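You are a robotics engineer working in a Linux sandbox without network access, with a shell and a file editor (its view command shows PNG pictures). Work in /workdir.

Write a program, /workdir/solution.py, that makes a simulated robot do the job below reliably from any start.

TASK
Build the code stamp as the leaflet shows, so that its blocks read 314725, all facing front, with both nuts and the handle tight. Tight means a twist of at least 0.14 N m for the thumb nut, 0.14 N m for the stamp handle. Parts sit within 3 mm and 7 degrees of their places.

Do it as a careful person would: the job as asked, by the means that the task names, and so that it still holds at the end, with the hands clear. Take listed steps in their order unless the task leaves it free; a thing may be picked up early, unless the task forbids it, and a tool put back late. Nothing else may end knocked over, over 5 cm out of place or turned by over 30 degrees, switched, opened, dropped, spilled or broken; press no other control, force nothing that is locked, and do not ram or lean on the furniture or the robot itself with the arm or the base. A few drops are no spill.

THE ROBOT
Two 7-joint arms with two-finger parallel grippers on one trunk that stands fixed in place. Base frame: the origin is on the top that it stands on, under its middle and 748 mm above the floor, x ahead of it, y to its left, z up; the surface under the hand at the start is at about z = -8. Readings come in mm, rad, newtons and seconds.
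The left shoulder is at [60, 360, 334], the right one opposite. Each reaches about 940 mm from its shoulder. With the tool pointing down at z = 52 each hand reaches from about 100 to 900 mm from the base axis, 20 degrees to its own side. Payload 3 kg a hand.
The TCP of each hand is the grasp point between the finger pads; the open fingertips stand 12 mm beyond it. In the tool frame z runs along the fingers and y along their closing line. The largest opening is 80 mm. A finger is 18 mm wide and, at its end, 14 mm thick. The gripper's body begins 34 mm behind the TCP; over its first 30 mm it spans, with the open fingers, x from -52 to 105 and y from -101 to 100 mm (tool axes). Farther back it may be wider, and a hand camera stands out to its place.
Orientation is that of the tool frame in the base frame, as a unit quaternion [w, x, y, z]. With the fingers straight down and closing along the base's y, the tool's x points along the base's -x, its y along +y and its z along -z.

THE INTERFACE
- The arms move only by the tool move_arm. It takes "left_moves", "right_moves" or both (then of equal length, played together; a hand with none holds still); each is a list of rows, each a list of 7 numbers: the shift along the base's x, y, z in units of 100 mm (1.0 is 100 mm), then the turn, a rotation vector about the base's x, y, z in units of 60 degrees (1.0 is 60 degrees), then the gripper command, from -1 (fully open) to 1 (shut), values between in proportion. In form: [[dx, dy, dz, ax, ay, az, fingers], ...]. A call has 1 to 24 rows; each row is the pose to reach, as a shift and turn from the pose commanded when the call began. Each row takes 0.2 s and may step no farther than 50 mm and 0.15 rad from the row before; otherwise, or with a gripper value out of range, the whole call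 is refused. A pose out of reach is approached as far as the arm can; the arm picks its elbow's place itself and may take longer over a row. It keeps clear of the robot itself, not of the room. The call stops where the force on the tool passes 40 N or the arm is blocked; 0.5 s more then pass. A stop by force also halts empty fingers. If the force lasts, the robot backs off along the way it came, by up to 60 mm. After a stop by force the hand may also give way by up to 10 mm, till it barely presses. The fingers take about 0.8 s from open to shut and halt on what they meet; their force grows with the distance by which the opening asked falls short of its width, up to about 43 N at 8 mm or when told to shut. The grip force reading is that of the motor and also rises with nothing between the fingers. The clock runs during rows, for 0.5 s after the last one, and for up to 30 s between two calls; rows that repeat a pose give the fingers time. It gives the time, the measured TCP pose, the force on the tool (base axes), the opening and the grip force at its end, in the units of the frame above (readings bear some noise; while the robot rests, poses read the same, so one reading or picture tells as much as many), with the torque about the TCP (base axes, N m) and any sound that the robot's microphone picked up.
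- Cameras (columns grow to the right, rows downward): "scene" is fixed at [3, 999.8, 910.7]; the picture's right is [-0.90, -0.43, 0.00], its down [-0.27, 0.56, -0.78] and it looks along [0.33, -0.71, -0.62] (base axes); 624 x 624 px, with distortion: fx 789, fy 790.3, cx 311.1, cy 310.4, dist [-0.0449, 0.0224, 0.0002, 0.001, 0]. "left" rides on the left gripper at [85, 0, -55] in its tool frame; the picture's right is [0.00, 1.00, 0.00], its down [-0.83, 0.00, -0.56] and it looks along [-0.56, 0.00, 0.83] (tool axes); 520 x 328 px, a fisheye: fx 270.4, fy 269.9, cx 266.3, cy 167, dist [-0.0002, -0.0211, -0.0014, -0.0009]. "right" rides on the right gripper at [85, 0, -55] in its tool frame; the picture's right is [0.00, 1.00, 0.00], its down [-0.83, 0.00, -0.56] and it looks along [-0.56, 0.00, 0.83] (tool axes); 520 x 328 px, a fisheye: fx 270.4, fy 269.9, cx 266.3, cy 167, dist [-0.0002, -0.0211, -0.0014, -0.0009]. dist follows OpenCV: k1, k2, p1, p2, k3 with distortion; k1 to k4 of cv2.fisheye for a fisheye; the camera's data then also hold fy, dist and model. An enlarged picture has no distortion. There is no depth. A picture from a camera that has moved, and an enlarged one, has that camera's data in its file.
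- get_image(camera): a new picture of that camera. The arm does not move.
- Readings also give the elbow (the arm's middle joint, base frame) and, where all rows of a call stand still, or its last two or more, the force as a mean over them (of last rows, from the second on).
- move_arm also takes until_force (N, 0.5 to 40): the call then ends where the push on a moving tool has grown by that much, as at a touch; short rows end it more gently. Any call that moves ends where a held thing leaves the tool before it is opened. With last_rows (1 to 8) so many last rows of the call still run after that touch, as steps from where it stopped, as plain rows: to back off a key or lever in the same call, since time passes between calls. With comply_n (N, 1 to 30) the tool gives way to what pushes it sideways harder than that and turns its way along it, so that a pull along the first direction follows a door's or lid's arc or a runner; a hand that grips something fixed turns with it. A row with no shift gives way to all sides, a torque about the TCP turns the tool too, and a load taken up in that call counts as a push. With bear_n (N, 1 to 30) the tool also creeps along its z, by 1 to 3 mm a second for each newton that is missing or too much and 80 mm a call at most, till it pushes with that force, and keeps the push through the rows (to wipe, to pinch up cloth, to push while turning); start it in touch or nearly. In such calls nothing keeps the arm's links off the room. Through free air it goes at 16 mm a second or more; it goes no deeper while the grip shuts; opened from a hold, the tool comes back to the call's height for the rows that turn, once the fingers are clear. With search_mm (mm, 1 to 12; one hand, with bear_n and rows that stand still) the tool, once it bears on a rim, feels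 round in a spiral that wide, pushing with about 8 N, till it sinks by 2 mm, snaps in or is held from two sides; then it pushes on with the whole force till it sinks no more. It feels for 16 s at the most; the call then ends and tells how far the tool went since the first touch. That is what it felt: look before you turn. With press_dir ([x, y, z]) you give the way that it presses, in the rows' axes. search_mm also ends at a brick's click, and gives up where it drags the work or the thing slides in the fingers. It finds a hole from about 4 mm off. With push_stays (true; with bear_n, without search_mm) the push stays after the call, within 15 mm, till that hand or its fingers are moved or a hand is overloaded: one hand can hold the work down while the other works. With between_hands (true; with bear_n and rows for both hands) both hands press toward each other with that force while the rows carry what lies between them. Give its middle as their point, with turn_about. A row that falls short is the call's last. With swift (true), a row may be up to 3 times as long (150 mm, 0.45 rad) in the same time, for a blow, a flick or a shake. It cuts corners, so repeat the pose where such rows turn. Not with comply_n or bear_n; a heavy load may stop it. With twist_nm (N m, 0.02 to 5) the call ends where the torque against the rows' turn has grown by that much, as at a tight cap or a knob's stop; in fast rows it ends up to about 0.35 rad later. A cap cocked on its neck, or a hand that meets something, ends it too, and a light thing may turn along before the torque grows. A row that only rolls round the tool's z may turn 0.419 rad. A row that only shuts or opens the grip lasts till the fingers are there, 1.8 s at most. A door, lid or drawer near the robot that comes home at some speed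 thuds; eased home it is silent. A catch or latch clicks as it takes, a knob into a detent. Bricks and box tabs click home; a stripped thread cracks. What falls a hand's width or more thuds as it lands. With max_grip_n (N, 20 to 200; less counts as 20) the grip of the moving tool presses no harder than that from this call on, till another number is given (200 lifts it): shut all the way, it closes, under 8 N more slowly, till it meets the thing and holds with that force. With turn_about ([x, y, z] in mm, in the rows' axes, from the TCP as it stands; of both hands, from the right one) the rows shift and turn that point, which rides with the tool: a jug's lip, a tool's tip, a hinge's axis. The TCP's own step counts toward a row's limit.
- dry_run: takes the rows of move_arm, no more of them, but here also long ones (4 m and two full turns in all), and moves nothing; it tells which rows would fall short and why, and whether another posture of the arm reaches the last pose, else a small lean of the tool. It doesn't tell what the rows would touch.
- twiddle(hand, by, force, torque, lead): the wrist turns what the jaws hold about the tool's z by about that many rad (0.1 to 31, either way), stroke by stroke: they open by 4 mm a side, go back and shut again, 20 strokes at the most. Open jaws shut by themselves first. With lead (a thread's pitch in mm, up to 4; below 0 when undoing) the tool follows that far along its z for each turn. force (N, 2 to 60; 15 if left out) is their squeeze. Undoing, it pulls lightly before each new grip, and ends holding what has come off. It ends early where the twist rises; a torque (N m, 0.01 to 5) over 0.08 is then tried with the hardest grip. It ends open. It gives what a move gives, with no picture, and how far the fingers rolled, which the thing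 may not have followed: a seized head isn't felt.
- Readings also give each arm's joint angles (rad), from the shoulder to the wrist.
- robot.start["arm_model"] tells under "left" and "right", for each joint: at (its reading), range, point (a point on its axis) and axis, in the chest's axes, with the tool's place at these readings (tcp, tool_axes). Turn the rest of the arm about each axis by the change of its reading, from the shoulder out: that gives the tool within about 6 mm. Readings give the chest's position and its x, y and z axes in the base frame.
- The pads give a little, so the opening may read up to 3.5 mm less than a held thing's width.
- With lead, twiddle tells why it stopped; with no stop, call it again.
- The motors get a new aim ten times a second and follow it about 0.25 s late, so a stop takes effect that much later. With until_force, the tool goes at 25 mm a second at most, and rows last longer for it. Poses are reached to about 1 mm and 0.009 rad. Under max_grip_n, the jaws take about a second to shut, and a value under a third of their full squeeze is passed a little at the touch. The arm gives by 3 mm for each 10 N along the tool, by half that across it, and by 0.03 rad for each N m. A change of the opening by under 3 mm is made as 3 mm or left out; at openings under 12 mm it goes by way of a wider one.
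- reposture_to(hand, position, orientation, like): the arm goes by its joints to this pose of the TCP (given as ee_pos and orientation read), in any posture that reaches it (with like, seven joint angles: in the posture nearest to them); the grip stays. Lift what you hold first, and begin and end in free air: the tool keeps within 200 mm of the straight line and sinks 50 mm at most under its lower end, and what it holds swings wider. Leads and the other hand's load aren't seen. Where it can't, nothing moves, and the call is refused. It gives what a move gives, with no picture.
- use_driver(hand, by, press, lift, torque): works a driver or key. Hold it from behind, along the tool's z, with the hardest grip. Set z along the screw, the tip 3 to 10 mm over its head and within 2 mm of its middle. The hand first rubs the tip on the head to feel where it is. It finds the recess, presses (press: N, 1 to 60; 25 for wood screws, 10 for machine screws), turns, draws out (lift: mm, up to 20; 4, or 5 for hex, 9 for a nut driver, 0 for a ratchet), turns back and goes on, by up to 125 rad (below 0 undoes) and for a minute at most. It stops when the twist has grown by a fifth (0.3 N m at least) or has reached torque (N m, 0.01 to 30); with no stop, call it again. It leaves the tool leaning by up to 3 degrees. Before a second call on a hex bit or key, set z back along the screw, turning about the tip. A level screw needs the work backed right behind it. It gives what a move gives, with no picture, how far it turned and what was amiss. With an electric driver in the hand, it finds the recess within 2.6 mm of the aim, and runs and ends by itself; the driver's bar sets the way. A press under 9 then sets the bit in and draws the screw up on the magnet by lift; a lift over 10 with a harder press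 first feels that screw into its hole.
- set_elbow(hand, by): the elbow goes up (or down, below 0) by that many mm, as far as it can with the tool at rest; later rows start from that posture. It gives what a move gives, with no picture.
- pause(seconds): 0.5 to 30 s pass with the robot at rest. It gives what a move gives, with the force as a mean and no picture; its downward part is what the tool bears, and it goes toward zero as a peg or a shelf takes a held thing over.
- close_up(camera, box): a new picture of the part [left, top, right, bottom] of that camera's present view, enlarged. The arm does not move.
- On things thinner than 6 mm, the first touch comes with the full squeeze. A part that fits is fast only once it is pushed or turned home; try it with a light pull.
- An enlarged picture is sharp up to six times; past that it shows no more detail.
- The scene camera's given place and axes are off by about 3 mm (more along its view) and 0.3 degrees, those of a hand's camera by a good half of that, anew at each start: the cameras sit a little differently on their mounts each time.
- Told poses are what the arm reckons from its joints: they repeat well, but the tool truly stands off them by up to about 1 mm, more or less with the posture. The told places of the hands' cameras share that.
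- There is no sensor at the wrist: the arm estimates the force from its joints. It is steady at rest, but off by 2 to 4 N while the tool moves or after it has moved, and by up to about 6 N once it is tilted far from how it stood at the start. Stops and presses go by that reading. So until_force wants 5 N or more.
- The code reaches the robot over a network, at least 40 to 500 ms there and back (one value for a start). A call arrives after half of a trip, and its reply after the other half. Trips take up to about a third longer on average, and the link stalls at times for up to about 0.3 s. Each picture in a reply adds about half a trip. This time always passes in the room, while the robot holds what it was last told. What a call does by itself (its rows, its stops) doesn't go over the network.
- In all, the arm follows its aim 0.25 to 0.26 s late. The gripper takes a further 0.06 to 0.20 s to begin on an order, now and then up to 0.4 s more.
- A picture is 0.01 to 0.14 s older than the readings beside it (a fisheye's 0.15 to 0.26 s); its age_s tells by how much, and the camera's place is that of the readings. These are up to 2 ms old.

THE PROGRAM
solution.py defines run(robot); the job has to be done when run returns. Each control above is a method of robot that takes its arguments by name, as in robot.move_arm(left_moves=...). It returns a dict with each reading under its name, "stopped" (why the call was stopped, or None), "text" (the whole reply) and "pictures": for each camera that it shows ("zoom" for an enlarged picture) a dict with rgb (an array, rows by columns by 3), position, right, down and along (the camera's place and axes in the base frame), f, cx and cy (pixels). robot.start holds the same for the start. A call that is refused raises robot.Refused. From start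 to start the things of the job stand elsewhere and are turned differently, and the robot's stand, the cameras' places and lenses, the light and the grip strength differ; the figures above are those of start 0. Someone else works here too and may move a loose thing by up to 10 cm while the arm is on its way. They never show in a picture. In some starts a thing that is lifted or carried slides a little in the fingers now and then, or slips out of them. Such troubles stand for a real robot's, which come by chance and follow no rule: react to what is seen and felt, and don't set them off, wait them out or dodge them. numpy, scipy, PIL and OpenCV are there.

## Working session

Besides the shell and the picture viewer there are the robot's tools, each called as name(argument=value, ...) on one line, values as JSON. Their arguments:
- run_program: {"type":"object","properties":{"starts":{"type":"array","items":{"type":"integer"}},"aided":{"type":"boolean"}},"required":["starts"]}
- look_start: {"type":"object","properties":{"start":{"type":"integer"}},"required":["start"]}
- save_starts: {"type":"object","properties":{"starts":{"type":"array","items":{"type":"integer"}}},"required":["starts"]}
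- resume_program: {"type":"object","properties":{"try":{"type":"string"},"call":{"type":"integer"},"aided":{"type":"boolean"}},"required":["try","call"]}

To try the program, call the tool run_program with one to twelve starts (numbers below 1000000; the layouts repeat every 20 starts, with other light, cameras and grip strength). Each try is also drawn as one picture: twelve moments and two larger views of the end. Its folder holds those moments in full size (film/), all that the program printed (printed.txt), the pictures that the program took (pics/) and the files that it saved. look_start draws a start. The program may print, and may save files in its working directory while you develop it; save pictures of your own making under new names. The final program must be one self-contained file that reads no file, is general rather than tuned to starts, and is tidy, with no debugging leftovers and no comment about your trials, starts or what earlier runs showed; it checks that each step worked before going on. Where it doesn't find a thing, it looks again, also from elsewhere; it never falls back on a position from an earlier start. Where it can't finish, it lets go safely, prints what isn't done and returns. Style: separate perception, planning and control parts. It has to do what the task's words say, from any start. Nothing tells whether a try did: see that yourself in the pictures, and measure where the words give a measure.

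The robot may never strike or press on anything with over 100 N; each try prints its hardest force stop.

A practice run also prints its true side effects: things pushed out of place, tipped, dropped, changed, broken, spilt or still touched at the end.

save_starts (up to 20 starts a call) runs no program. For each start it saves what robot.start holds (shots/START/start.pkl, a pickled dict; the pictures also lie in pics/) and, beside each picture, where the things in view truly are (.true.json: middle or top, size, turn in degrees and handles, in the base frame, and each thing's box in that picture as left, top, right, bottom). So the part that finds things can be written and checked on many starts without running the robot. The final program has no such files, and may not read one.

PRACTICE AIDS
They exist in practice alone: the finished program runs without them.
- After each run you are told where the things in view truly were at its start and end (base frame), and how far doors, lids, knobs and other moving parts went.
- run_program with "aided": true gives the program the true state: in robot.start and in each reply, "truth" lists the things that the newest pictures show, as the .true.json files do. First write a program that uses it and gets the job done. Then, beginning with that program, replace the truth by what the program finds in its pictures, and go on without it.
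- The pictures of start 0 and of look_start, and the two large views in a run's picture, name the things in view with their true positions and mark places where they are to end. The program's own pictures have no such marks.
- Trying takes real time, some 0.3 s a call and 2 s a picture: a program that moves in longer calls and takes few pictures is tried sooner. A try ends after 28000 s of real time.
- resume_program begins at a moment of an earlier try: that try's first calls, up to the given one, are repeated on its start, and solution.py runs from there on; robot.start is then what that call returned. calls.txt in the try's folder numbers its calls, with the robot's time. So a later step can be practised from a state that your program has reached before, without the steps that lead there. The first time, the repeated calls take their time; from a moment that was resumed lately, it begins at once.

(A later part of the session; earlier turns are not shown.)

```bash
cd /workdir && cat src/40_planning.py src/50_control.py
```

```text
# ----------------------------------------------------------------------------
# Planning
# ----------------------------------------------------------------------------

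def tool_axes(yaw, lean=0.0):
    """Fingers down, camera looking along `yaw`; a positive lean lifts the camera's side."""
    return turn("z", yaw) @ turn("y", lean) @ DOWN


def split_axes(R):
    """A tool orientation as its yaw and its lean (a rotation vector in the yawed axes)."""
    lean = swing(-UP, R[:, 2]) if R[2, 2] > -1 + 1e-10 else np.eye(3)
    yawed = lean.T @ R @ DOWN
    return heading(yawed[:, 0]), yawed.T @ to_rotvec(lean)


def easy_yaw(arm, pose):
    """The yaw that puts the last joint in the middle of its range, at the place of a pose."""
    return heading(pose([0, 0, -WRIST]) - arm.shoulder) + 45 * arm.sense


def sweep(arm, start, end, tuck=0.0):
    """Waypoints from one pose to another: round the shoulder, and within the wrist's range.

    Half way, the hand is drawn towards the shoulder by `tuck` mm.
    """
    ends = []
    for pose, roll in ((start, arm.roll if start.gap_to(arm.aim)[1] < 1 else 0), (end, 0)):
        reach = pose.p - arm.shoulder
        yaw, lean = split_axes(pose.R)
        easy = easy_yaw(arm, pose) + roll
        ends.append([np.hypot(*reach[:2]), heading(reach), pose.p[2], easy + wrap(yaw - easy), *lean])
    ends = np.array(ends)
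    count = 1 + int(max(start.gap_to(end)[0] / 70, start.gap_to(end)[1] / 30, np.ptp(ends[:, 3]) / 30))
    waypoints = []
    for k, (radius, azimuth, z, yaw, *lean) in enumerate(np.linspace(*ends, count + 1)[1:], 1):
        place = arm.shoulder + turn("z", azimuth) @ [radius - tuck * np.sin(np.pi * k / count), 0, 0]
        waypoints.append(Pose(turn("z", yaw) @ from_rotvec(lean) @ DOWN, [place[0], place[1], z]))
    return waypoints


def paced(waypoints, step):
    """Rows along the waypoints, at most `step` mm apart, that start and end gently."""
    moves = [a.step_to(b) for a, b in zip(waypoints[:-1], waypoints[1:])]
    lengths = [max(np.linalg.norm(m[:3]) / step, np.linalg.norm(m[3:]) / 0.135, 1e-6) for m in moves]
    marks = np.r_[0, np.cumsum(lengths)]
    speeds = np.r_[0.3, 0.7, np.ones(max(0, int(np.ceil(marks[-1] - 2)))), 0.7, 0.3]
    rows = []
    for done in np.cumsum(speeds) / speeds.sum() * marks[-1]:
        k = min(np.searchsorted(marks, done, "right") - 1, len(moves) - 1)
        rows.append(waypoints[k].nudged(moves[k] * (done - marks[k]) / lengths[k]))
    return rows


def arm_points(arm, tool):
    """Points on the wrist and the lower forearm for a pose of the tool, with the elbow up."""
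    flange = wrist = tool([0, 0, -WRIST])
    for _ in range(3):
        span = np.clip(np.linalg.norm(wrist - arm.shoulder), 100, UPPER_ARM + FOREARM - 1)
        along = unit(wrist - arm.shoulder)
        foot = (span ** 2 + UPPER_ARM ** 2 - FOREARM ** 2) / (2 * span)
        elbow = arm.shoulder + foot * along + np.sqrt(UPPER_ARM ** 2 - foot ** 2) * unit(UP - along[2] * along)
        forearm = unit(elbow - wrist)
        axis = unit(np.cross(forearm, tool.R[:, 2]))
        wrist = flange + 88 * np.cross(tool.R[:, 2], axis)
    centres = [wrist + side * axis + up * forearm for side, up in
               ((-10, 0), (30, 0), (75, 0), (65, 60), (45, 120), (10, 180), (0, 240))]
    return (np.array([*centres, (wrist + flange) / 2])[:, None] + 60 * LOWER_BALL).reshape(-1, 3)


class Terrain:
    """A height map of the bench and the parts on it; and columns (place, radius) to keep out of."""

    HALF = 700

    def __init__(self, frame, things, columns):
        self.frame, self.columns, self.grown = frame, columns, {}
        hulls = [frame.local(pose(hull)) for pose, shape in things for hull in shape.hulls]
        self.heights = np.full((2 * self.HALF, 2 * self.HALF), TABLE_Z, np.float32)
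        for hull in sorted(hulls, key=lambda hull: hull[:, 2].max()):
            outline = cv2.convexHull(np.int32(np.round(hull[:, :2]) + self.HALF))
            cv2.fillConvexPoly(self.heights, outline, float(hull[:, 2].max()))

    def room(self, points, margin):
        """How far points are above all that lies within `margin` mm of them."""
        if margin not in self.grown:
            self.grown[margin] = cv2.dilate(self.heights, disc(margin))
        local = self.frame.local(points)
        cells = np.clip(np.round(local[:, :2]).astype(int) + self.HALF, 0, 2 * self.HALF - 1)
        return (local[:, 2] - self.grown[margin][cells[:, 1], cells[:, 0]]).min()

    def slack(self, arm, tool, opening, margin):
        """How far the robot could sink from a pose before it comes too close to something."""
        hand = tool(HAND_POINTS)
        if any(np.linalg.norm((hand - place)[:, :2], axis=1).min() < radius for place, radius in self.columns):
            return -np.inf
        return min(self.room(tool(finger_points(opening)), margin) - 1.0,
                   self.room(hand, margin + 3) - 3.0,
                   self.room(arm_points(arm, tool), 12) - 5.0)


def clear_of(frame, tool, load=()):
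    """The pose, raised if need be so that hand and load pass over anything loose on the board."""
    lowest = frame.local(tool(np.vstack([HAND_POINTS, finger_points(80), *load])))[:, 2].min()
    return tool.raised(max(0.0, CLEAR_Z - lowest))


def route(arm, terrain, start, end, load=()):
    """Waypoints up from one pose, over the bench and down to another; None if there is no way."""
    first, last = (clear_of(terrain.frame, pose, load) for pose in (start, end))
    for climb, tuck in product((40, 150), (0, 70, 140, -60)):
        path = [clear_of(terrain.frame, pose, load) for pose in sweep(arm, first, last, tuck)]
        lifts = [max(0.0, -terrain.slack(arm, pose, 80, 12), *(10 - terrain.room(pose(points), 15) for points in load))
                 for pose in path]
        if max(lifts) < climb:
            return [first, *(pose.raised(lift) for pose, lift in zip(path, lifts)), end]
    return None


def viewpoints(arm, terrain, target, stances):
    """Poses of the tool for a look at a target, the easiest first.

    A stance is the camera's distance, its slant from the vertical and the tool's lean.
    """
    for (distance, slant, lean), aside in product(stances, (0, 50, 25, -25, 75, 100, -50, 130, -80)):
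        yaw = heading(target - arm.shoulder) + arm.sense * aside
        R = tool_axes(yaw, lean)
        eye = target + turn("z", yaw) @ turn("y", -slant) @ (UP * distance)
        pose = clear_of(terrain.frame, Pose(R, eye - R @ arm.mount.p))
        if terrain.slack(arm, pose, 80, 6) > 0:
            yield pose


def strain(arm, tool):
    """How awkward a pose is for an arm; infinite where the wrist can't turn so far."""
    roll = abs(wrap(split_axes(tool.R)[0] - easy_yaw(arm, tool)))
    reach = np.linalg.norm((tool([0, 0, -WRIST]) - arm.shoulder)[:2])
    lean = angle_between(tool.R[:, 2], -UP)
    return np.inf if roll > 158 or lean > 68 else (roll / 110) ** 2 + ((reach - 480) / 200) ** 2 + (lean / 50) ** 2


def way_out(tool):
    """The steepest direction in which the fingers can leave a part without touching it."""
    return unit(UP - tool.R[2, 1] * tool.R[:, 1])


@dataclass
class Grip:
    """A way to hold a part: the tool's pose in the part's frame."""

    tool: Pose
    width: float
    cost: float

    @property
    def opening(self):
        return self.width + 12


@dataclass
class Transfer:
    """A part is taken by a grip and put in a pose: its place in the stamp, or one on the board."""

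    grip: Grip
    target: Pose
    final: bool
    cost: float


def free_grips(arm, terrain, part, slants, margin):
    """The grips that the hand has room for on a part as it lies, the best first."""
    kind, found = part.kind, []
    for (angle, width), slant, (rank, (height, depth)) in product(kind.sides, slants, enumerate(kind.holds)):
        R = tool_axes(angle - 90, slant)
        grip = Grip(Pose(R, UP * height - depth * R[:, 2]), width, rank + (width < kind.sides[0][1]))
        tool = part.pose @ grip.tool
        grip.cost += strain(arm, tool) + (tool.R[2, 1] / 0.1) ** 2
        if grip.cost < 40 and terrain.slack(arm, tool, grip.opening, margin) > 0:
            found.append(grip)
    return sorted(found, key=lambda grip: grip.cost)


def final_transfers(arm, around_part, around_goal, part, goal, margin):
    """Ways to take a part straight to its place."""
    transfers = []
    for grip in free_grips(arm, around_part, part, [0], margin):
        if grip.width == part.kind.sides[0][1]:
            targets = [goal @ Pose(turn("z", spin)) for spin in part.kind.spins]
            costs = [strain(arm, target @ grip.tool) for target in targets]
            for k in np.argsort(costs)[:6:2 if part.kind.pitch else 1]:
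                if costs[k] < np.inf and around_goal.slack(arm, targets[k] @ grip.tool, grip.opening, 1) > 0:
                    transfers.append(Transfer(grip, targets[k], True, grip.cost + costs[k]))
    return transfers


def clearings(terrain, kind):
    """Spots on the bare board with room for a part and the fingers round it."""
    patch = Box([-max(45, kind.shape.radius + 15), -45, 0], [max(45, kind.shape.radius + 15), 45, 0]).surface(5.0)
    spots = [np.array([x, y, BOARD_Z]) for x, y in product(range(-180, 181, 60), (75, 110, -75))]
    return [terrain.frame(spot) for spot in spots if terrain.room(terrain.frame(patch + spot), 1) > -1]


def set_downs(arm, terrain, kind, grip, margin):
    """Ways to let a held part go on the board: upright if that can be done, else on its side."""
    held, frame, spots = grip.tool.inverse(), terrain.frame, clearings(terrain, kind)
    level = frame([0, 0, BOARD_Z])[2]
    for (face, up), ease in product(enumerate(kind.rests[:3]), {0, kind.topple / 2, kind.topple}):
        tip = to_rotvec(swing(DOWN @ held.R @ unit(up), UP))
        leaning = from_rotvec(tip - unit(tip) * min(np.radians(ease), np.linalg.norm(tip))) @ DOWN
        if angle_between(leaning[:, 2], -UP) > 68 or (face and ease):
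            continue
        R = leaning @ held.R
        pose = Pose(R, UP * resting_height(kind.shape, R) - R @ kind.shape.middle)
        tool = pose @ grip.tool
        drop = max(0, 1.5 - tool(finger_points(grip.opening))[:, 2].min(), 3.5 - tool(HAND_POINTS)[:, 2].min())
        if drop > kind.topple / 7:
            continue
        transfers = []
        for spot, yaw in product(spots, range(0, 360, 20)):
            target = Pose(turn("z", yaw), [*spot[:2], level + drop]) @ pose
            askew = 0 if kind.pitch else abs(wrap(target.yaw - frame.yaw)) / 90
            cost = strain(arm, target @ grip.tool) + 20 * (face > 0) + ease / 20 + askew + (spot[0] < frame.p[0])
            transfers.append(Transfer(grip, target, False, grip.cost + cost))
        for transfer in sorted(transfers, key=lambda transfer: transfer.cost)[:30]:
            if transfer.cost < np.inf and terrain.slack(arm, transfer.target @ grip.tool, grip.opening, margin) > 0:
                yield transfer


def relocations(arm, terrain, part, margin):
    """Ways to move a part to a clearing, standing it up if it has fallen over."""
    transfers = []
    for grip in free_grips(arm, terrain, part, range(-165, 181, 5), margin)[:60]:
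        transfers += islice(set_downs(arm, terrain, part.kind, grip, margin), 4)
    return transfers


# ----------------------------------------------------------------------------
# Control
# ----------------------------------------------------------------------------

class Setback(Exception):
    """A step didn't work out; it may be tried again."""


class Link:
    """The robot and its newest readings."""

    def __init__(self, robot):
        self.robot, self.reading = robot, robot.start

    def call(self, control, **arguments):
        try:
            reply = getattr(self.robot, control)(**arguments)
        except self.robot.Refused as refusal:
            raise Setback(f"{control} was refused: {refusal}") from refusal
        if "left_ee_pos" in reply:
            self.reading = reply
        return reply


class Arm:
    """One arm with its gripper and camera. Keeps track of the pose last commanded."""

    def __init__(self, link, side):
        self.link, self.side = link, side
        self.sense = -1 if side == "left" else 1
        start = link.robot.start
        self.model = start["arm_model"][side]
        self.shoulder = np.array(start["chest position"]) + self.model["point"][0]
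        self.lens = start["pictures"][side]
        self.mount = self.pose.inverse() @ camera_pose(self.lens)
        self.correction, self.white = Pose(), np.ones(3)
        self.aim, self.aim_checks = self.pose, 3
        self.opening = 80.0

    def read(self, name):
        return np.array(self.link.reading[f"{self.side}_{name}"], float)

    @property
    def pose(self):
        w, x, y, z = self.read("orientation")
        return Pose(Rotation.from_quat([x, y, z, w]).as_matrix(), self.read("ee_pos"))

    @property
    def gap(self):
        return float(self.read("finger_gap"))

    @property
    def force(self):
        return self.read("ft_force")

    @property
    def roll(self):
        """How far (degrees of yaw) the last joint is from the middle of its range."""
        return -self.sense * np.degrees(self.read("joint angles")[6] - np.mean(self.model["range"][6]))

    def rows(self, poses):
        steps = [self.aim.step_to(pose) / np.repeat([100, np.pi / 3], 3) for pose in poses]
        return {f"{self.side}_moves": [[*map(float, step), 1 - self.opening / 40] for step in steps]}

    def lose_aim(self):
        self.aim, self.aim_checks = self.pose, 0

    def follow(self, poses, **options):
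        """Goes through the poses, one row each; gives the reason for a stop, or None."""
        for first in range(0, len(poses), 20):
            batch = poses[first:first + 20]
            stopped = self.link.call("move_arm", **self.rows(batch), **options)["stopped"]
            distance, angle = batch[-1].gap_to(self.pose)
            if stopped or "bear_n" in options or distance > 8 or angle > 3:
                self.lose_aim()
                return stopped or (None if "bear_n" in options else "fell short")
            self.aim = batch[-1]
            if not options:
                self.aim_checks += 1
                self.aim = self.aim.nudged(self.aim.step_to(self.pose) / min(self.aim_checks, 6))
        return None

    def move(self, *waypoints, step=40.0):
        """Moves through free air."""
        stopped = self.follow(paced([self.aim, *waypoints], step))
        if stopped:
            raise Setback(f"the {self.side} arm was stopped: {stopped}")

    def feel(self, target, force, step):
        """Creeps towards a pose until something is touched; gives how far short it stopped."""
        move = self.aim.step_to(target)
        count = 1 + int(np.linalg.norm(move[:3]) / step)
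        self.follow([self.aim.nudged(move * (k + 1) / count) for k in range(count)], until_force=force)
        return self.pose.gap_to(target)[0]

    def reaches(self, waypoints):
        reply = self.link.call("dry_run", **self.rows(waypoints))
        return "fall short" not in reply["text"]

    def set_opening(self, opening):
        self.opening = float(np.clip(opening, 0, 80))
        self.link.call("move_arm", **self.rows([self.aim]))

    def twiddle(self, turns, pitch, **options):
        """Screws what is between the fingers; gives the turns made and the reason for a stop."""
        reply = self.link.call("twiddle", hand=self.side, by=float(2 * np.pi * turns), lead=pitch, **options)
        self.lose_aim()
        self.opening = self.gap
        return reply["fingers rolled"] / (2 * np.pi), reply["stopped"]

    def holds(self, width):
        return self.opening == 0 and width - 4 < self.gap < width + 3

    def look(self, points):
        """An enlarged picture of the given points, taken at rest."""
        self.link.call("pause", seconds=0.5)
        local = (self.pose @ self.mount).local(points)
        radial = np.linalg.norm(local[:, :2], axis=1, keepdims=True)
        pixels = self.lens["f"] * np.arctan2(radial, local[:, 2:]) * local[:, :2] / np.maximum(radial, 1e-6)
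        pixels += [self.lens["cx"], self.lens["cy"]]
        size = np.array(self.lens["rgb"].shape[1::-1])
        low = np.clip(pixels.min(0), 0, size - 80)
        high = np.clip(pixels.max(0), low + 30, size)
        data = self.link.call("close_up", camera=self.side, box=[*map(int, low), *map(int, high)])
        data = data["pictures"]["zoom"]
        return Picture(data, camera_pose(data) @ self.correction, self.pose, self.gap, self.white)
```

```bash
cd /workdir && cat src/60_job.py
```

```text
# ----------------------------------------------------------------------------
# The job
# ----------------------------------------------------------------------------

ATTEMPTS = 10
TIGHTENING_TORQUE = 0.22

# The plate overhangs the blocks, so one nut screwed home alone levers it off the other post.
# Screwed parts are first run down to this height over their seats, and tightened afterwards.
SLACK = 0.8

# Camera stances (distance, slant, lean) for wide and for close pictures.
WIDE = [(330, 30, 0), (330, 15, 15), (330, 42, -12), (400, 42, -12)]
CLOSE = [(150, 28, 0), (175, 40, -8), (210, 48, -15), (190, 10, 20)]

# The middles of the stretches of board that one wide picture covers, in the frame's axes.
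TILES = [(x, y) for y in (0, 120, -110) for x in (0, -240, 240)]


def surround(shape, pose, margin=12.0):
    """Points that enclose a shape with some room to spare."""
    return pose(shape.middle + (shape.corners - shape.middle) * (1 + margin / shape.radius))


class Cell:
    """The robot at the bench: moves one arm at a time over it and keeps the bench's map true."""

    def __init__(self, robot):
        link = Link(robot)
        self.arms = [Arm(link, "left"), Arm(link, "right")]
        self.arm = self.bench = None
        self.load = None        # the part in the fingers and the grip on it
        self.last_seen = None   # where the part in hand went missing
        self.shunned = None     # an arm that couldn't get at it

    def terrain(self, but=()):
        frame = self.bench.frame
        columns = [(arm.shoulder, 100) for arm in self.arms] + [(np.zeros(3), 75)]
        return Terrain(frame, [(frame, BENCH), *self.bench.things(but)], columns)

    def load_points(self):
        return [self.load[1].tool.local(self.load[0].shape.corners)] if self.load else []

    def go(self, pose):
        path = route(self.arm, self.terrain(), self.arm.aim, pose, self.load_points())
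        if path is None:
            raise Setback("there is no clear way for the arm")
        self.arm.move(*path, step=25.0 if self.load else 40.0)

    def park(self, arm):
        rest = Pose(tool_axes(0), [380, 600 * np.sign(arm.shoulder[1]), 380])
        if arm.aim.gap_to(rest)[0] > 20:
            high = arm.aim.at_height(max(arm.aim.p[2], 380))
            arm.move(high, *sweep(arm, high, rest))

    def use(self, arm):
        if arm is not self.arm:
            for other in self.arms:
                self.park(other)
            self.arm = arm

    def find_frame(self):
        """The frame's rough pose, from above the space in front of the robot."""
        arm = self.arm
        arm.set_opening(80)
        for x, y in ((300, 0), (300, 120), (300, -120), (400, 0), (220, 0)):
            centre, above = np.array([x, y, 25.0]), Pose(tool_axes(0), [max(x - 50, 250), y, 320])
            arm.move(*sweep(arm, arm.aim, above))
            frame = find_frame(arm.look(centre + [[-130, -230, 0], [-130, 230, 0], [160, 0, 0]]), centre)
            if frame is not None:
                return frame
        raise Setback("the stamp frame wasn't found")

    def calibrate(self):
        """Finds how the camera sits on the hand: from four sides of the frame, and by a touch."""
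        arm, frame = self.arm, self.bench.frame
        pictures = []
        for yaw in (0, 60, 120, 180):
            self.go(Pose(tool_axes(frame.yaw + 90 + arm.sense * yaw), frame([0, 0, 85])))
            pictures.append(arm.look(np.vstack([frame(FRAME.corners), arm.pose([[0, 55, -12], [0, -55, -12]])])))
        frame, support, mount = fit(FRAME, frame, pictures, stiffness(3, (0.3, 0.3, 1)), 6, calibrate=True)
        if support < PLAUSIBLE:
            raise Setback("the stamp frame isn't seen clearly")
        arm.white = board_white(pictures[0], frame)

        arm.set_opening(0)
        top = Pose(tool_axes(frame.yaw + 90 + arm.sense * 90), frame([0, 0, FINGER_TIP]))
        self.go(top.raised(10))
        if arm.feel(top.raised(-6), force=7, step=0.8) < 1:
            raise Setback("the stamp frame wasn't felt")
        error = arm.pose.p[2] - top.p[2]
        arm.move(top.raised(80))
        arm.set_opening(80)
        arm.correction = mount @ Pose(p=(arm.mount @ mount).R.T @ [0, 0, -error])
        self.bench.frame = frame.raised(error)

    def view(self, target, points, stances, unlike=()):
        """A picture of the points round a target, from another side than the pictures `unlike`."""
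        arm, terrain = self.arm, self.terrain()
        others = [(pose, shape) for pose, shape in self.bench.things() if shape.distance(pose.local(target)) > 3]

        def hidden(pose):
            sight = unit(pose(arm.mount.p) - target)
            return any(shape.blocks(place.local([target]), sight[None] @ place.R)[0] for place, shape in others)

        def fresh(pose):
            return all(angle_between(pose(arm.mount.p) - target, seen.camera.p - target) > 17 for seen in unlike)

        for pose in islice(filter(fresh, sorted(viewpoints(arm, terrain, target, stances), key=hidden)), 24):
            path = route(arm, terrain, arm.aim, pose)
            if path and arm.reaches(path):
                arm.move(*path)
                return arm.look(points)
        raise Setback(f"the {arm.side} camera can't get a view")

    def survey(self, x, y):
        """Looks for parts on a stretch of the board."""
        frame = self.bench.frame
        self.arm.set_opening(80)
        tile = Box([x - 150, y - 125, BOARD_Z], [x + 150, y + 125, 20])
        self.bench.survey(self.view(frame([x, y, BOARD_Z]), frame(tile.hulls[0]), WIDE))

    def inspect(self, part):
        """Measures a part that has been sighted; gives whether it is really there."""
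        bench, near = self.bench, part.middle
        points = np.vstack([surround(part.shape, part.pose, 22), near + 34 * LOWER_BALL, near + 28 * UP])
        stances = [(distance + 40 * (part.kind is PLATES), *angles) for distance, *angles in CLOSE]
        pictures = [self.view(near, points, stances)]
        pictures.append(self.view(near, points, stances, pictures))
        pose, quality = measure(part, pictures, part.pose, bench.level, bench.things(but=[part]))
        if part.digit and pose.tilt < 30:
            digit, forward, score = max((read_block(picture, pose) for picture in pictures), key=lambda read: read[2])
            quality *= digit == part.digit and score > 0.7
            pose = pose @ Pose(turn("z", 0 if forward else 180))
        if quality < PLAUSIBLE:
            bench.forget(part)
            return False
        bench.pin(part, pose)
        return True

    def arm_for(self, place):
        """The arm at work if it reaches a place with ease, else the one that is farther from it."""
        def distance(arm):
            return np.linalg.norm((place - arm.shoulder)[:2])

        arms = [arm for arm in self.arms if arm is not self.shunned]
        if self.arm in arms and 400 < distance(self.arm) < 800:
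            return self.arm
        return max(arms, key=lambda arm: min(distance(arm), 1200 - distance(arm)))

    def find(self, part):
        """Finds and measures a part, searching outwards from where it was last seen."""
        frame = self.bench.frame
        near = frame.local(self.last_seen)[:2]
        tiles = [np.clip(near, [-300, -100], [300, 120]), *sorted(TILES, key=lambda tile: np.linalg.norm(tile - near))]
        while True:
            while part.pose is not None:
                self.use(self.arm_for(part.middle))
                if self.inspect(part):
                    return
            if not tiles:
                raise Setback("it wasn't found")
            self.use(self.arm_for(frame([*tiles[0], 0])))
            self.survey(*tiles.pop(0))


class Assembly(Cell):
    """Puts the stamp together, part by part."""

    def __init__(self, robot):
        super().__init__(robot)
        self.rng = np.random.default_rng(0)

    def prepare(self):
        self.use(self.arms[0])
        self.bench = Bench(self.find_frame())
        for arm, stretches in zip(self.arms, ((240,), (0, -240))):
            self.use(arm)
            self.calibrate()
            for x in stretches:
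                self.survey(x, 0)

    def goal(self, part):
        """Where a part belongs; the handle goes by the plate's stud."""
        if part.kind is HANDLES:
            return Pose(self.bench.frame.R, self.plate.pose.p)
        return self.bench.frame @ part.place

    @property
    def plate(self):
        return next(part for part in self.bench.parts if part.kind is PLATES)

    def first_reachable(self, transfers, part):
        """The cheapest transfer, give or take a little, that the arm can carry out."""
        arm, terrain = self.arm, self.terrain(but=[part])
        transfers = sorted(transfers, key=lambda transfer: transfer.cost + self.rng.uniform(0, 0.3))
        picks, places = {}, 0
        for transfer in transfers:
            grip = transfer.grip
            pick = arm.aim if self.load else part.pose @ grip.tool
            if id(grip) not in picks and len(picks) < 12:
                path = route(arm, terrain, arm.aim, pick)
                picks[id(grip)] = path if path and arm.reaches(path) else None
            if picks.get(id(grip)) and places < 12:
                places += 1
                path = route(arm, terrain, pick, transfer.target @ grip.tool)
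                if path and arm.reaches(picks[id(grip)] + path):
                    return transfer
        return None

    def plan(self, part):
        """Straight to the part's place if there is a way, else to a clearing first."""
        arm, around_part, around_goal = self.arm, self.terrain([part]), self.terrain([part, FRAME, *self.bench.fitted])
        for final, margin in ((True, 6), (True, 3), (False, 6), (False, 3), (True, 1), (False, 1)):
            if final:
                transfers = final_transfers(arm, around_part, around_goal, part, self.goal(part), margin)
            else:
                transfers = relocations(arm, around_part, part, margin)
            transfer = self.first_reachable(transfers if not final or part.pose.tilt < 25 else [], part)
            if transfer:
                self.shunned = None
                return transfer
        self.shunned = arm
        raise Setback(f"the {arm.side} hand finds no way to move it")

    def reach_round(self, part, grip):
        """Brings the open fingers round a part, after a last look at it."""
        arm = self.arm
        arm.set_opening(grip.opening)
        tool = part.pose @ grip.tool
        self.go(clear_of(self.bench.frame, tool.shifted(30 * way_out(tool))))
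        picture = arm.look(surround(part.shape, part.pose))
        pose, quality = remeasure(part, picture, part.pose, self.bench.things(but=[part]))
        if quality < PLAUSIBLE or part.pose.gap_to(pose)[0] > 2.5:
            raise Setback("it isn't where it was")
        tool = tool.shifted((pose.p - part.pose.p) / 2)
        arm.follow(paced([arm.aim, tool.shifted(30 * way_out(tool)), tool], 8), until_force=8)
        if arm.pose.gap_to(tool)[0] > 2.5:
            raise Setback("the fingers met something on the way down")

    def pick(self, part, grip):
        arm = self.arm
        self.reach_round(part, grip)
        self.load = part, Grip(part.pose.inverse() @ arm.pose, grip.width, 0)
        arm.set_opening(0)
        self.bench.forget(part)
        self.check_hold()
        arm.move(arm.aim.raised(12), step=3)

    def check_hold(self):
        if not self.arm.holds(self.load[1].width):
            raise Setback("it isn't between the fingers")

    def measure_load(self):
        """Looks how the part sits in the fingers now."""
        part, grip = self.load
        self.check_hold()
        picture = self.arm.look(surround(part.shape, (self.arm.pose @ grip.tool.inverse()).raised(-4), 16))
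        held, quality = measure_held(part, picture, grip.tool.inverse(), self.bench.things(but=[part]))
        if quality < PLAUSIBLE:
            raise Setback("it doesn't sit in the fingers as it should")
        grip.tool = held.inverse()

    def measure_seat(self):
        """Looks again at what the held part goes onto: the frame, or the plate on it."""
        arm, bench, (part, grip) = self.arm, self.bench, self.load
        shape, pose = (PLATE, self.plate.pose) if part.kind is HANDLES else (FRAME, bench.frame)
        hiders = [thing for thing in bench.things() if thing[1] is not shape]
        hiders.append((arm.pose @ grip.tool.inverse(), part.shape))
        picture = arm.look(pose(shape.corners))
        found, support, _ = fit(shape, pose, [picture], stiffness((2, 2, 0.2), (0.05, 0.05, 0.5)), 3, None, hiders)
        if support < 0.3:
            raise Setback("the frame isn't where it was")
        if shape is PLATE:
            self.plate.place = bench.frame.inverse() @ found
        else:
            bench.frame = found
        bench.settle()

    def let_go(self):
        arm, (part, grip) = self.arm, self.load
        self.bench.pin(part, arm.pose @ grip.tool.inverse())
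        arm.set_opening(grip.opening)
        self.load = None

    def back_off(self):
        arm = self.arm
        above = clear_of(self.bench.frame, arm.aim)
        if above.p[2] > arm.aim.p[2] + 1:
            free = arm.aim.shifted(25 * way_out(arm.aim))
            arm.move(free, clear_of(self.bench.frame, free), step=15)

    def set_down(self, target):
        arm, grip = self.arm, self.load[1]
        self.go((target @ grip.tool).raised(30))
        self.measure_load()
        tool = target @ grip.tool
        arm.move(tool.raised(8), step=8)
        arm.feel(tool.raised(-1), force=6, step=1.5)
        self.let_go()
        self.back_off()

    def insert(self, target):
        """Lowers the held part into its place; feels round a little if it lands on a rim."""
        arm, (part, grip) = self.arm, self.load
        spin = self.goal(part).inverse() @ target
        entry = part.kind.entry
        beside = (target @ grip.tool).shifted(45 * self.bench.frame.R[:, 1])
        self.go(clear_of(self.bench.frame, beside, self.load_points()))
        self.measure_seat()
        self.go((self.goal(part) @ spin @ grip.tool).raised(entry + 8))
        for offset in ((0, 0), (0, 0), (0.9, 0), (-0.9, 0), (0, 0.9), (0, -0.9)):
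            self.measure_load()
            tool = self.goal(part) @ Pose(p=[*offset, 0]) @ spin @ grip.tool
            arm.move(tool.raised(entry + 2), step=2)
            short = arm.feel(tool.raised(-2), force=6, step=1.1) - 2
            self.check_hold()
            if short < (entry - 1.5 if part.kind.pitch else 1.5):
                return self.let_go()
            arm.move(arm.aim.at_height(tool.p[2] + entry + 8), step=4)
        raise Setback("it doesn't go into its place")

    def thread_height(self, part):
        """How high a screwed part still stands over its seat, from a look between the fingers."""
        goal = self.goal(part)
        guess = Pose(part.pose.R, goal.p).at_height(part.pose.p[2])
        picture = self.arm.look(surround(part.shape, guess))
        pose, quality = measure_on_axis(part, picture, guess, self.bench.things(but=[part]))
        if quality < PLAUSIBLE:
            raise Setback("it isn't seen on its thread")
        self.bench.pin(part, pose)
        return pose.p[2] - goal.p[2]

    def run_down(self, part):
        """Screws the part between the open fingers down until it nearly touches the plate."""
        pitch = part.kind.pitch
        for _ in range(8):
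            height = self.thread_height(part)
            if height < SLACK + 0.25:
                return
            turns, stopped = self.arm.twiddle(min((height - SLACK) / pitch, 2.4), pitch)
            self.bench.pin(part, part.pose.raised(-turns * pitch))
            if stopped:
                raise Setback(f"it doesn't run down its thread: {stopped}")
        raise Setback("it doesn't follow its thread")

    def tighten(self, part):
        self.regrip(part)
        for _ in range(3):
            turns, stopped = self.arm.twiddle(2, part.kind.pitch, torque=TIGHTENING_TORQUE)
            if stopped:
                break
        self.thread_height(part)
        self.back_off()
        return True

    def regrip(self, part):
        """Brings the open fingers round a part that sits on its thread."""
        terrain, upright = self.terrain([part]), Pose(self.bench.frame.R, part.pose.p)
        part.pose = upright
        for grip in free_grips(self.arm, terrain, part, [0], 1)[:8]:
            path = route(self.arm, terrain, self.arm.aim, upright @ grip.tool)
            if path and self.arm.reaches(path):
                return self.reach_round(part, grip)
        raise Setback("the hand can't get at it")

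    def sits(self, part, pose, high=1.8):
        """Whether a pose is the part's place, or at most `high` mm above it."""
        goal = self.goal(part)
        spins = [goal @ Pose(turn("z", spin)) for spin in part.kind.spins]
        angle = pose.tilt if part.kind.pitch else min(spin.gap_to(pose)[1] for spin in spins)
        return np.linalg.norm((pose.p - goal.p)[:2]) < 2.2 and -2 < pose.p[2] - goal.p[2] < high and angle < 6

    def confirm(self, part):
        picture = self.arm.look(surround(part.shape, part.pose))
        pose, quality = remeasure(part, picture, part.pose, self.bench.things(but=[part]))
        if quality < PLAUSIBLE or not self.sits(part, pose):
            raise Setback("it isn't seen in its place")
        self.bench.fix(part, pose)

    def recover(self):
        """Gets the hand empty and clear of the work after a setback."""
        arm = self.arm
        arm.lose_aim()
        if self.load and arm.holds(self.load[1].width):
            part, grip = self.load
            self.go(clear_of(self.bench.frame, arm.aim).raised(40))
            transfer = self.first_reachable(islice(set_downs(arm, self.terrain(), part.kind, grip, 3), 40), part)
            self.set_down(transfer.target)
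        elif self.load:
            arm.set_opening(max(arm.gap, self.load[1].width) + 8)
            self.load = None
        self.back_off()

    def install(self, part):
        """Takes a part one step nearer to its place; gives whether it has got there."""
        threaded = part.kind.pitch > 0
        self.find(part)
        if self.sits(part, part.pose, part.kind.entry if threaded else 1.8):
            if not threaded:
                self.bench.fix(part, part.pose)
                return True
            self.regrip(part)
        else:
            transfer = self.plan(part)
            self.pick(part, transfer.grip)
            if not transfer.final:
                self.set_down(transfer.target)
                return False
            self.insert(transfer.target)
        if threaded:
            self.run_down(part)
        self.back_off()
        self.confirm(part)
        return True

    def persist(self, step, part):
        """Repeats a step until it has worked."""
        self.last_seen, self.shunned = self.bench.frame.p, None
        for _ in range(ATTEMPTS):
            try:
                if step(part):
                    return
            except Setback as setback:
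                print(f"{part.name}: {setback}")
                self.last_seen = self.arm.pose.p
                self.recover()
        raise Setback(f"{part.name} couldn't be fitted")

    def build(self):
        self.prepare()
        *stack, left_nut, right_nut, handle = self.bench.wanted
        for part in (*stack, left_nut, right_nut):
            self.persist(self.install, part)
        for nut in (right_nut, left_nut) * 2:
            self.persist(self.tighten, nut)
        self.persist(self.install, handle)
        self.persist(self.tighten, handle)
        self.park(self.arm)


def run(robot):
    assembly = Assembly(robot)
    try:
        assembly.build()
        print("The stamp is built.")
    except Setback as setback:
        print(f"Not done: {setback}")
```

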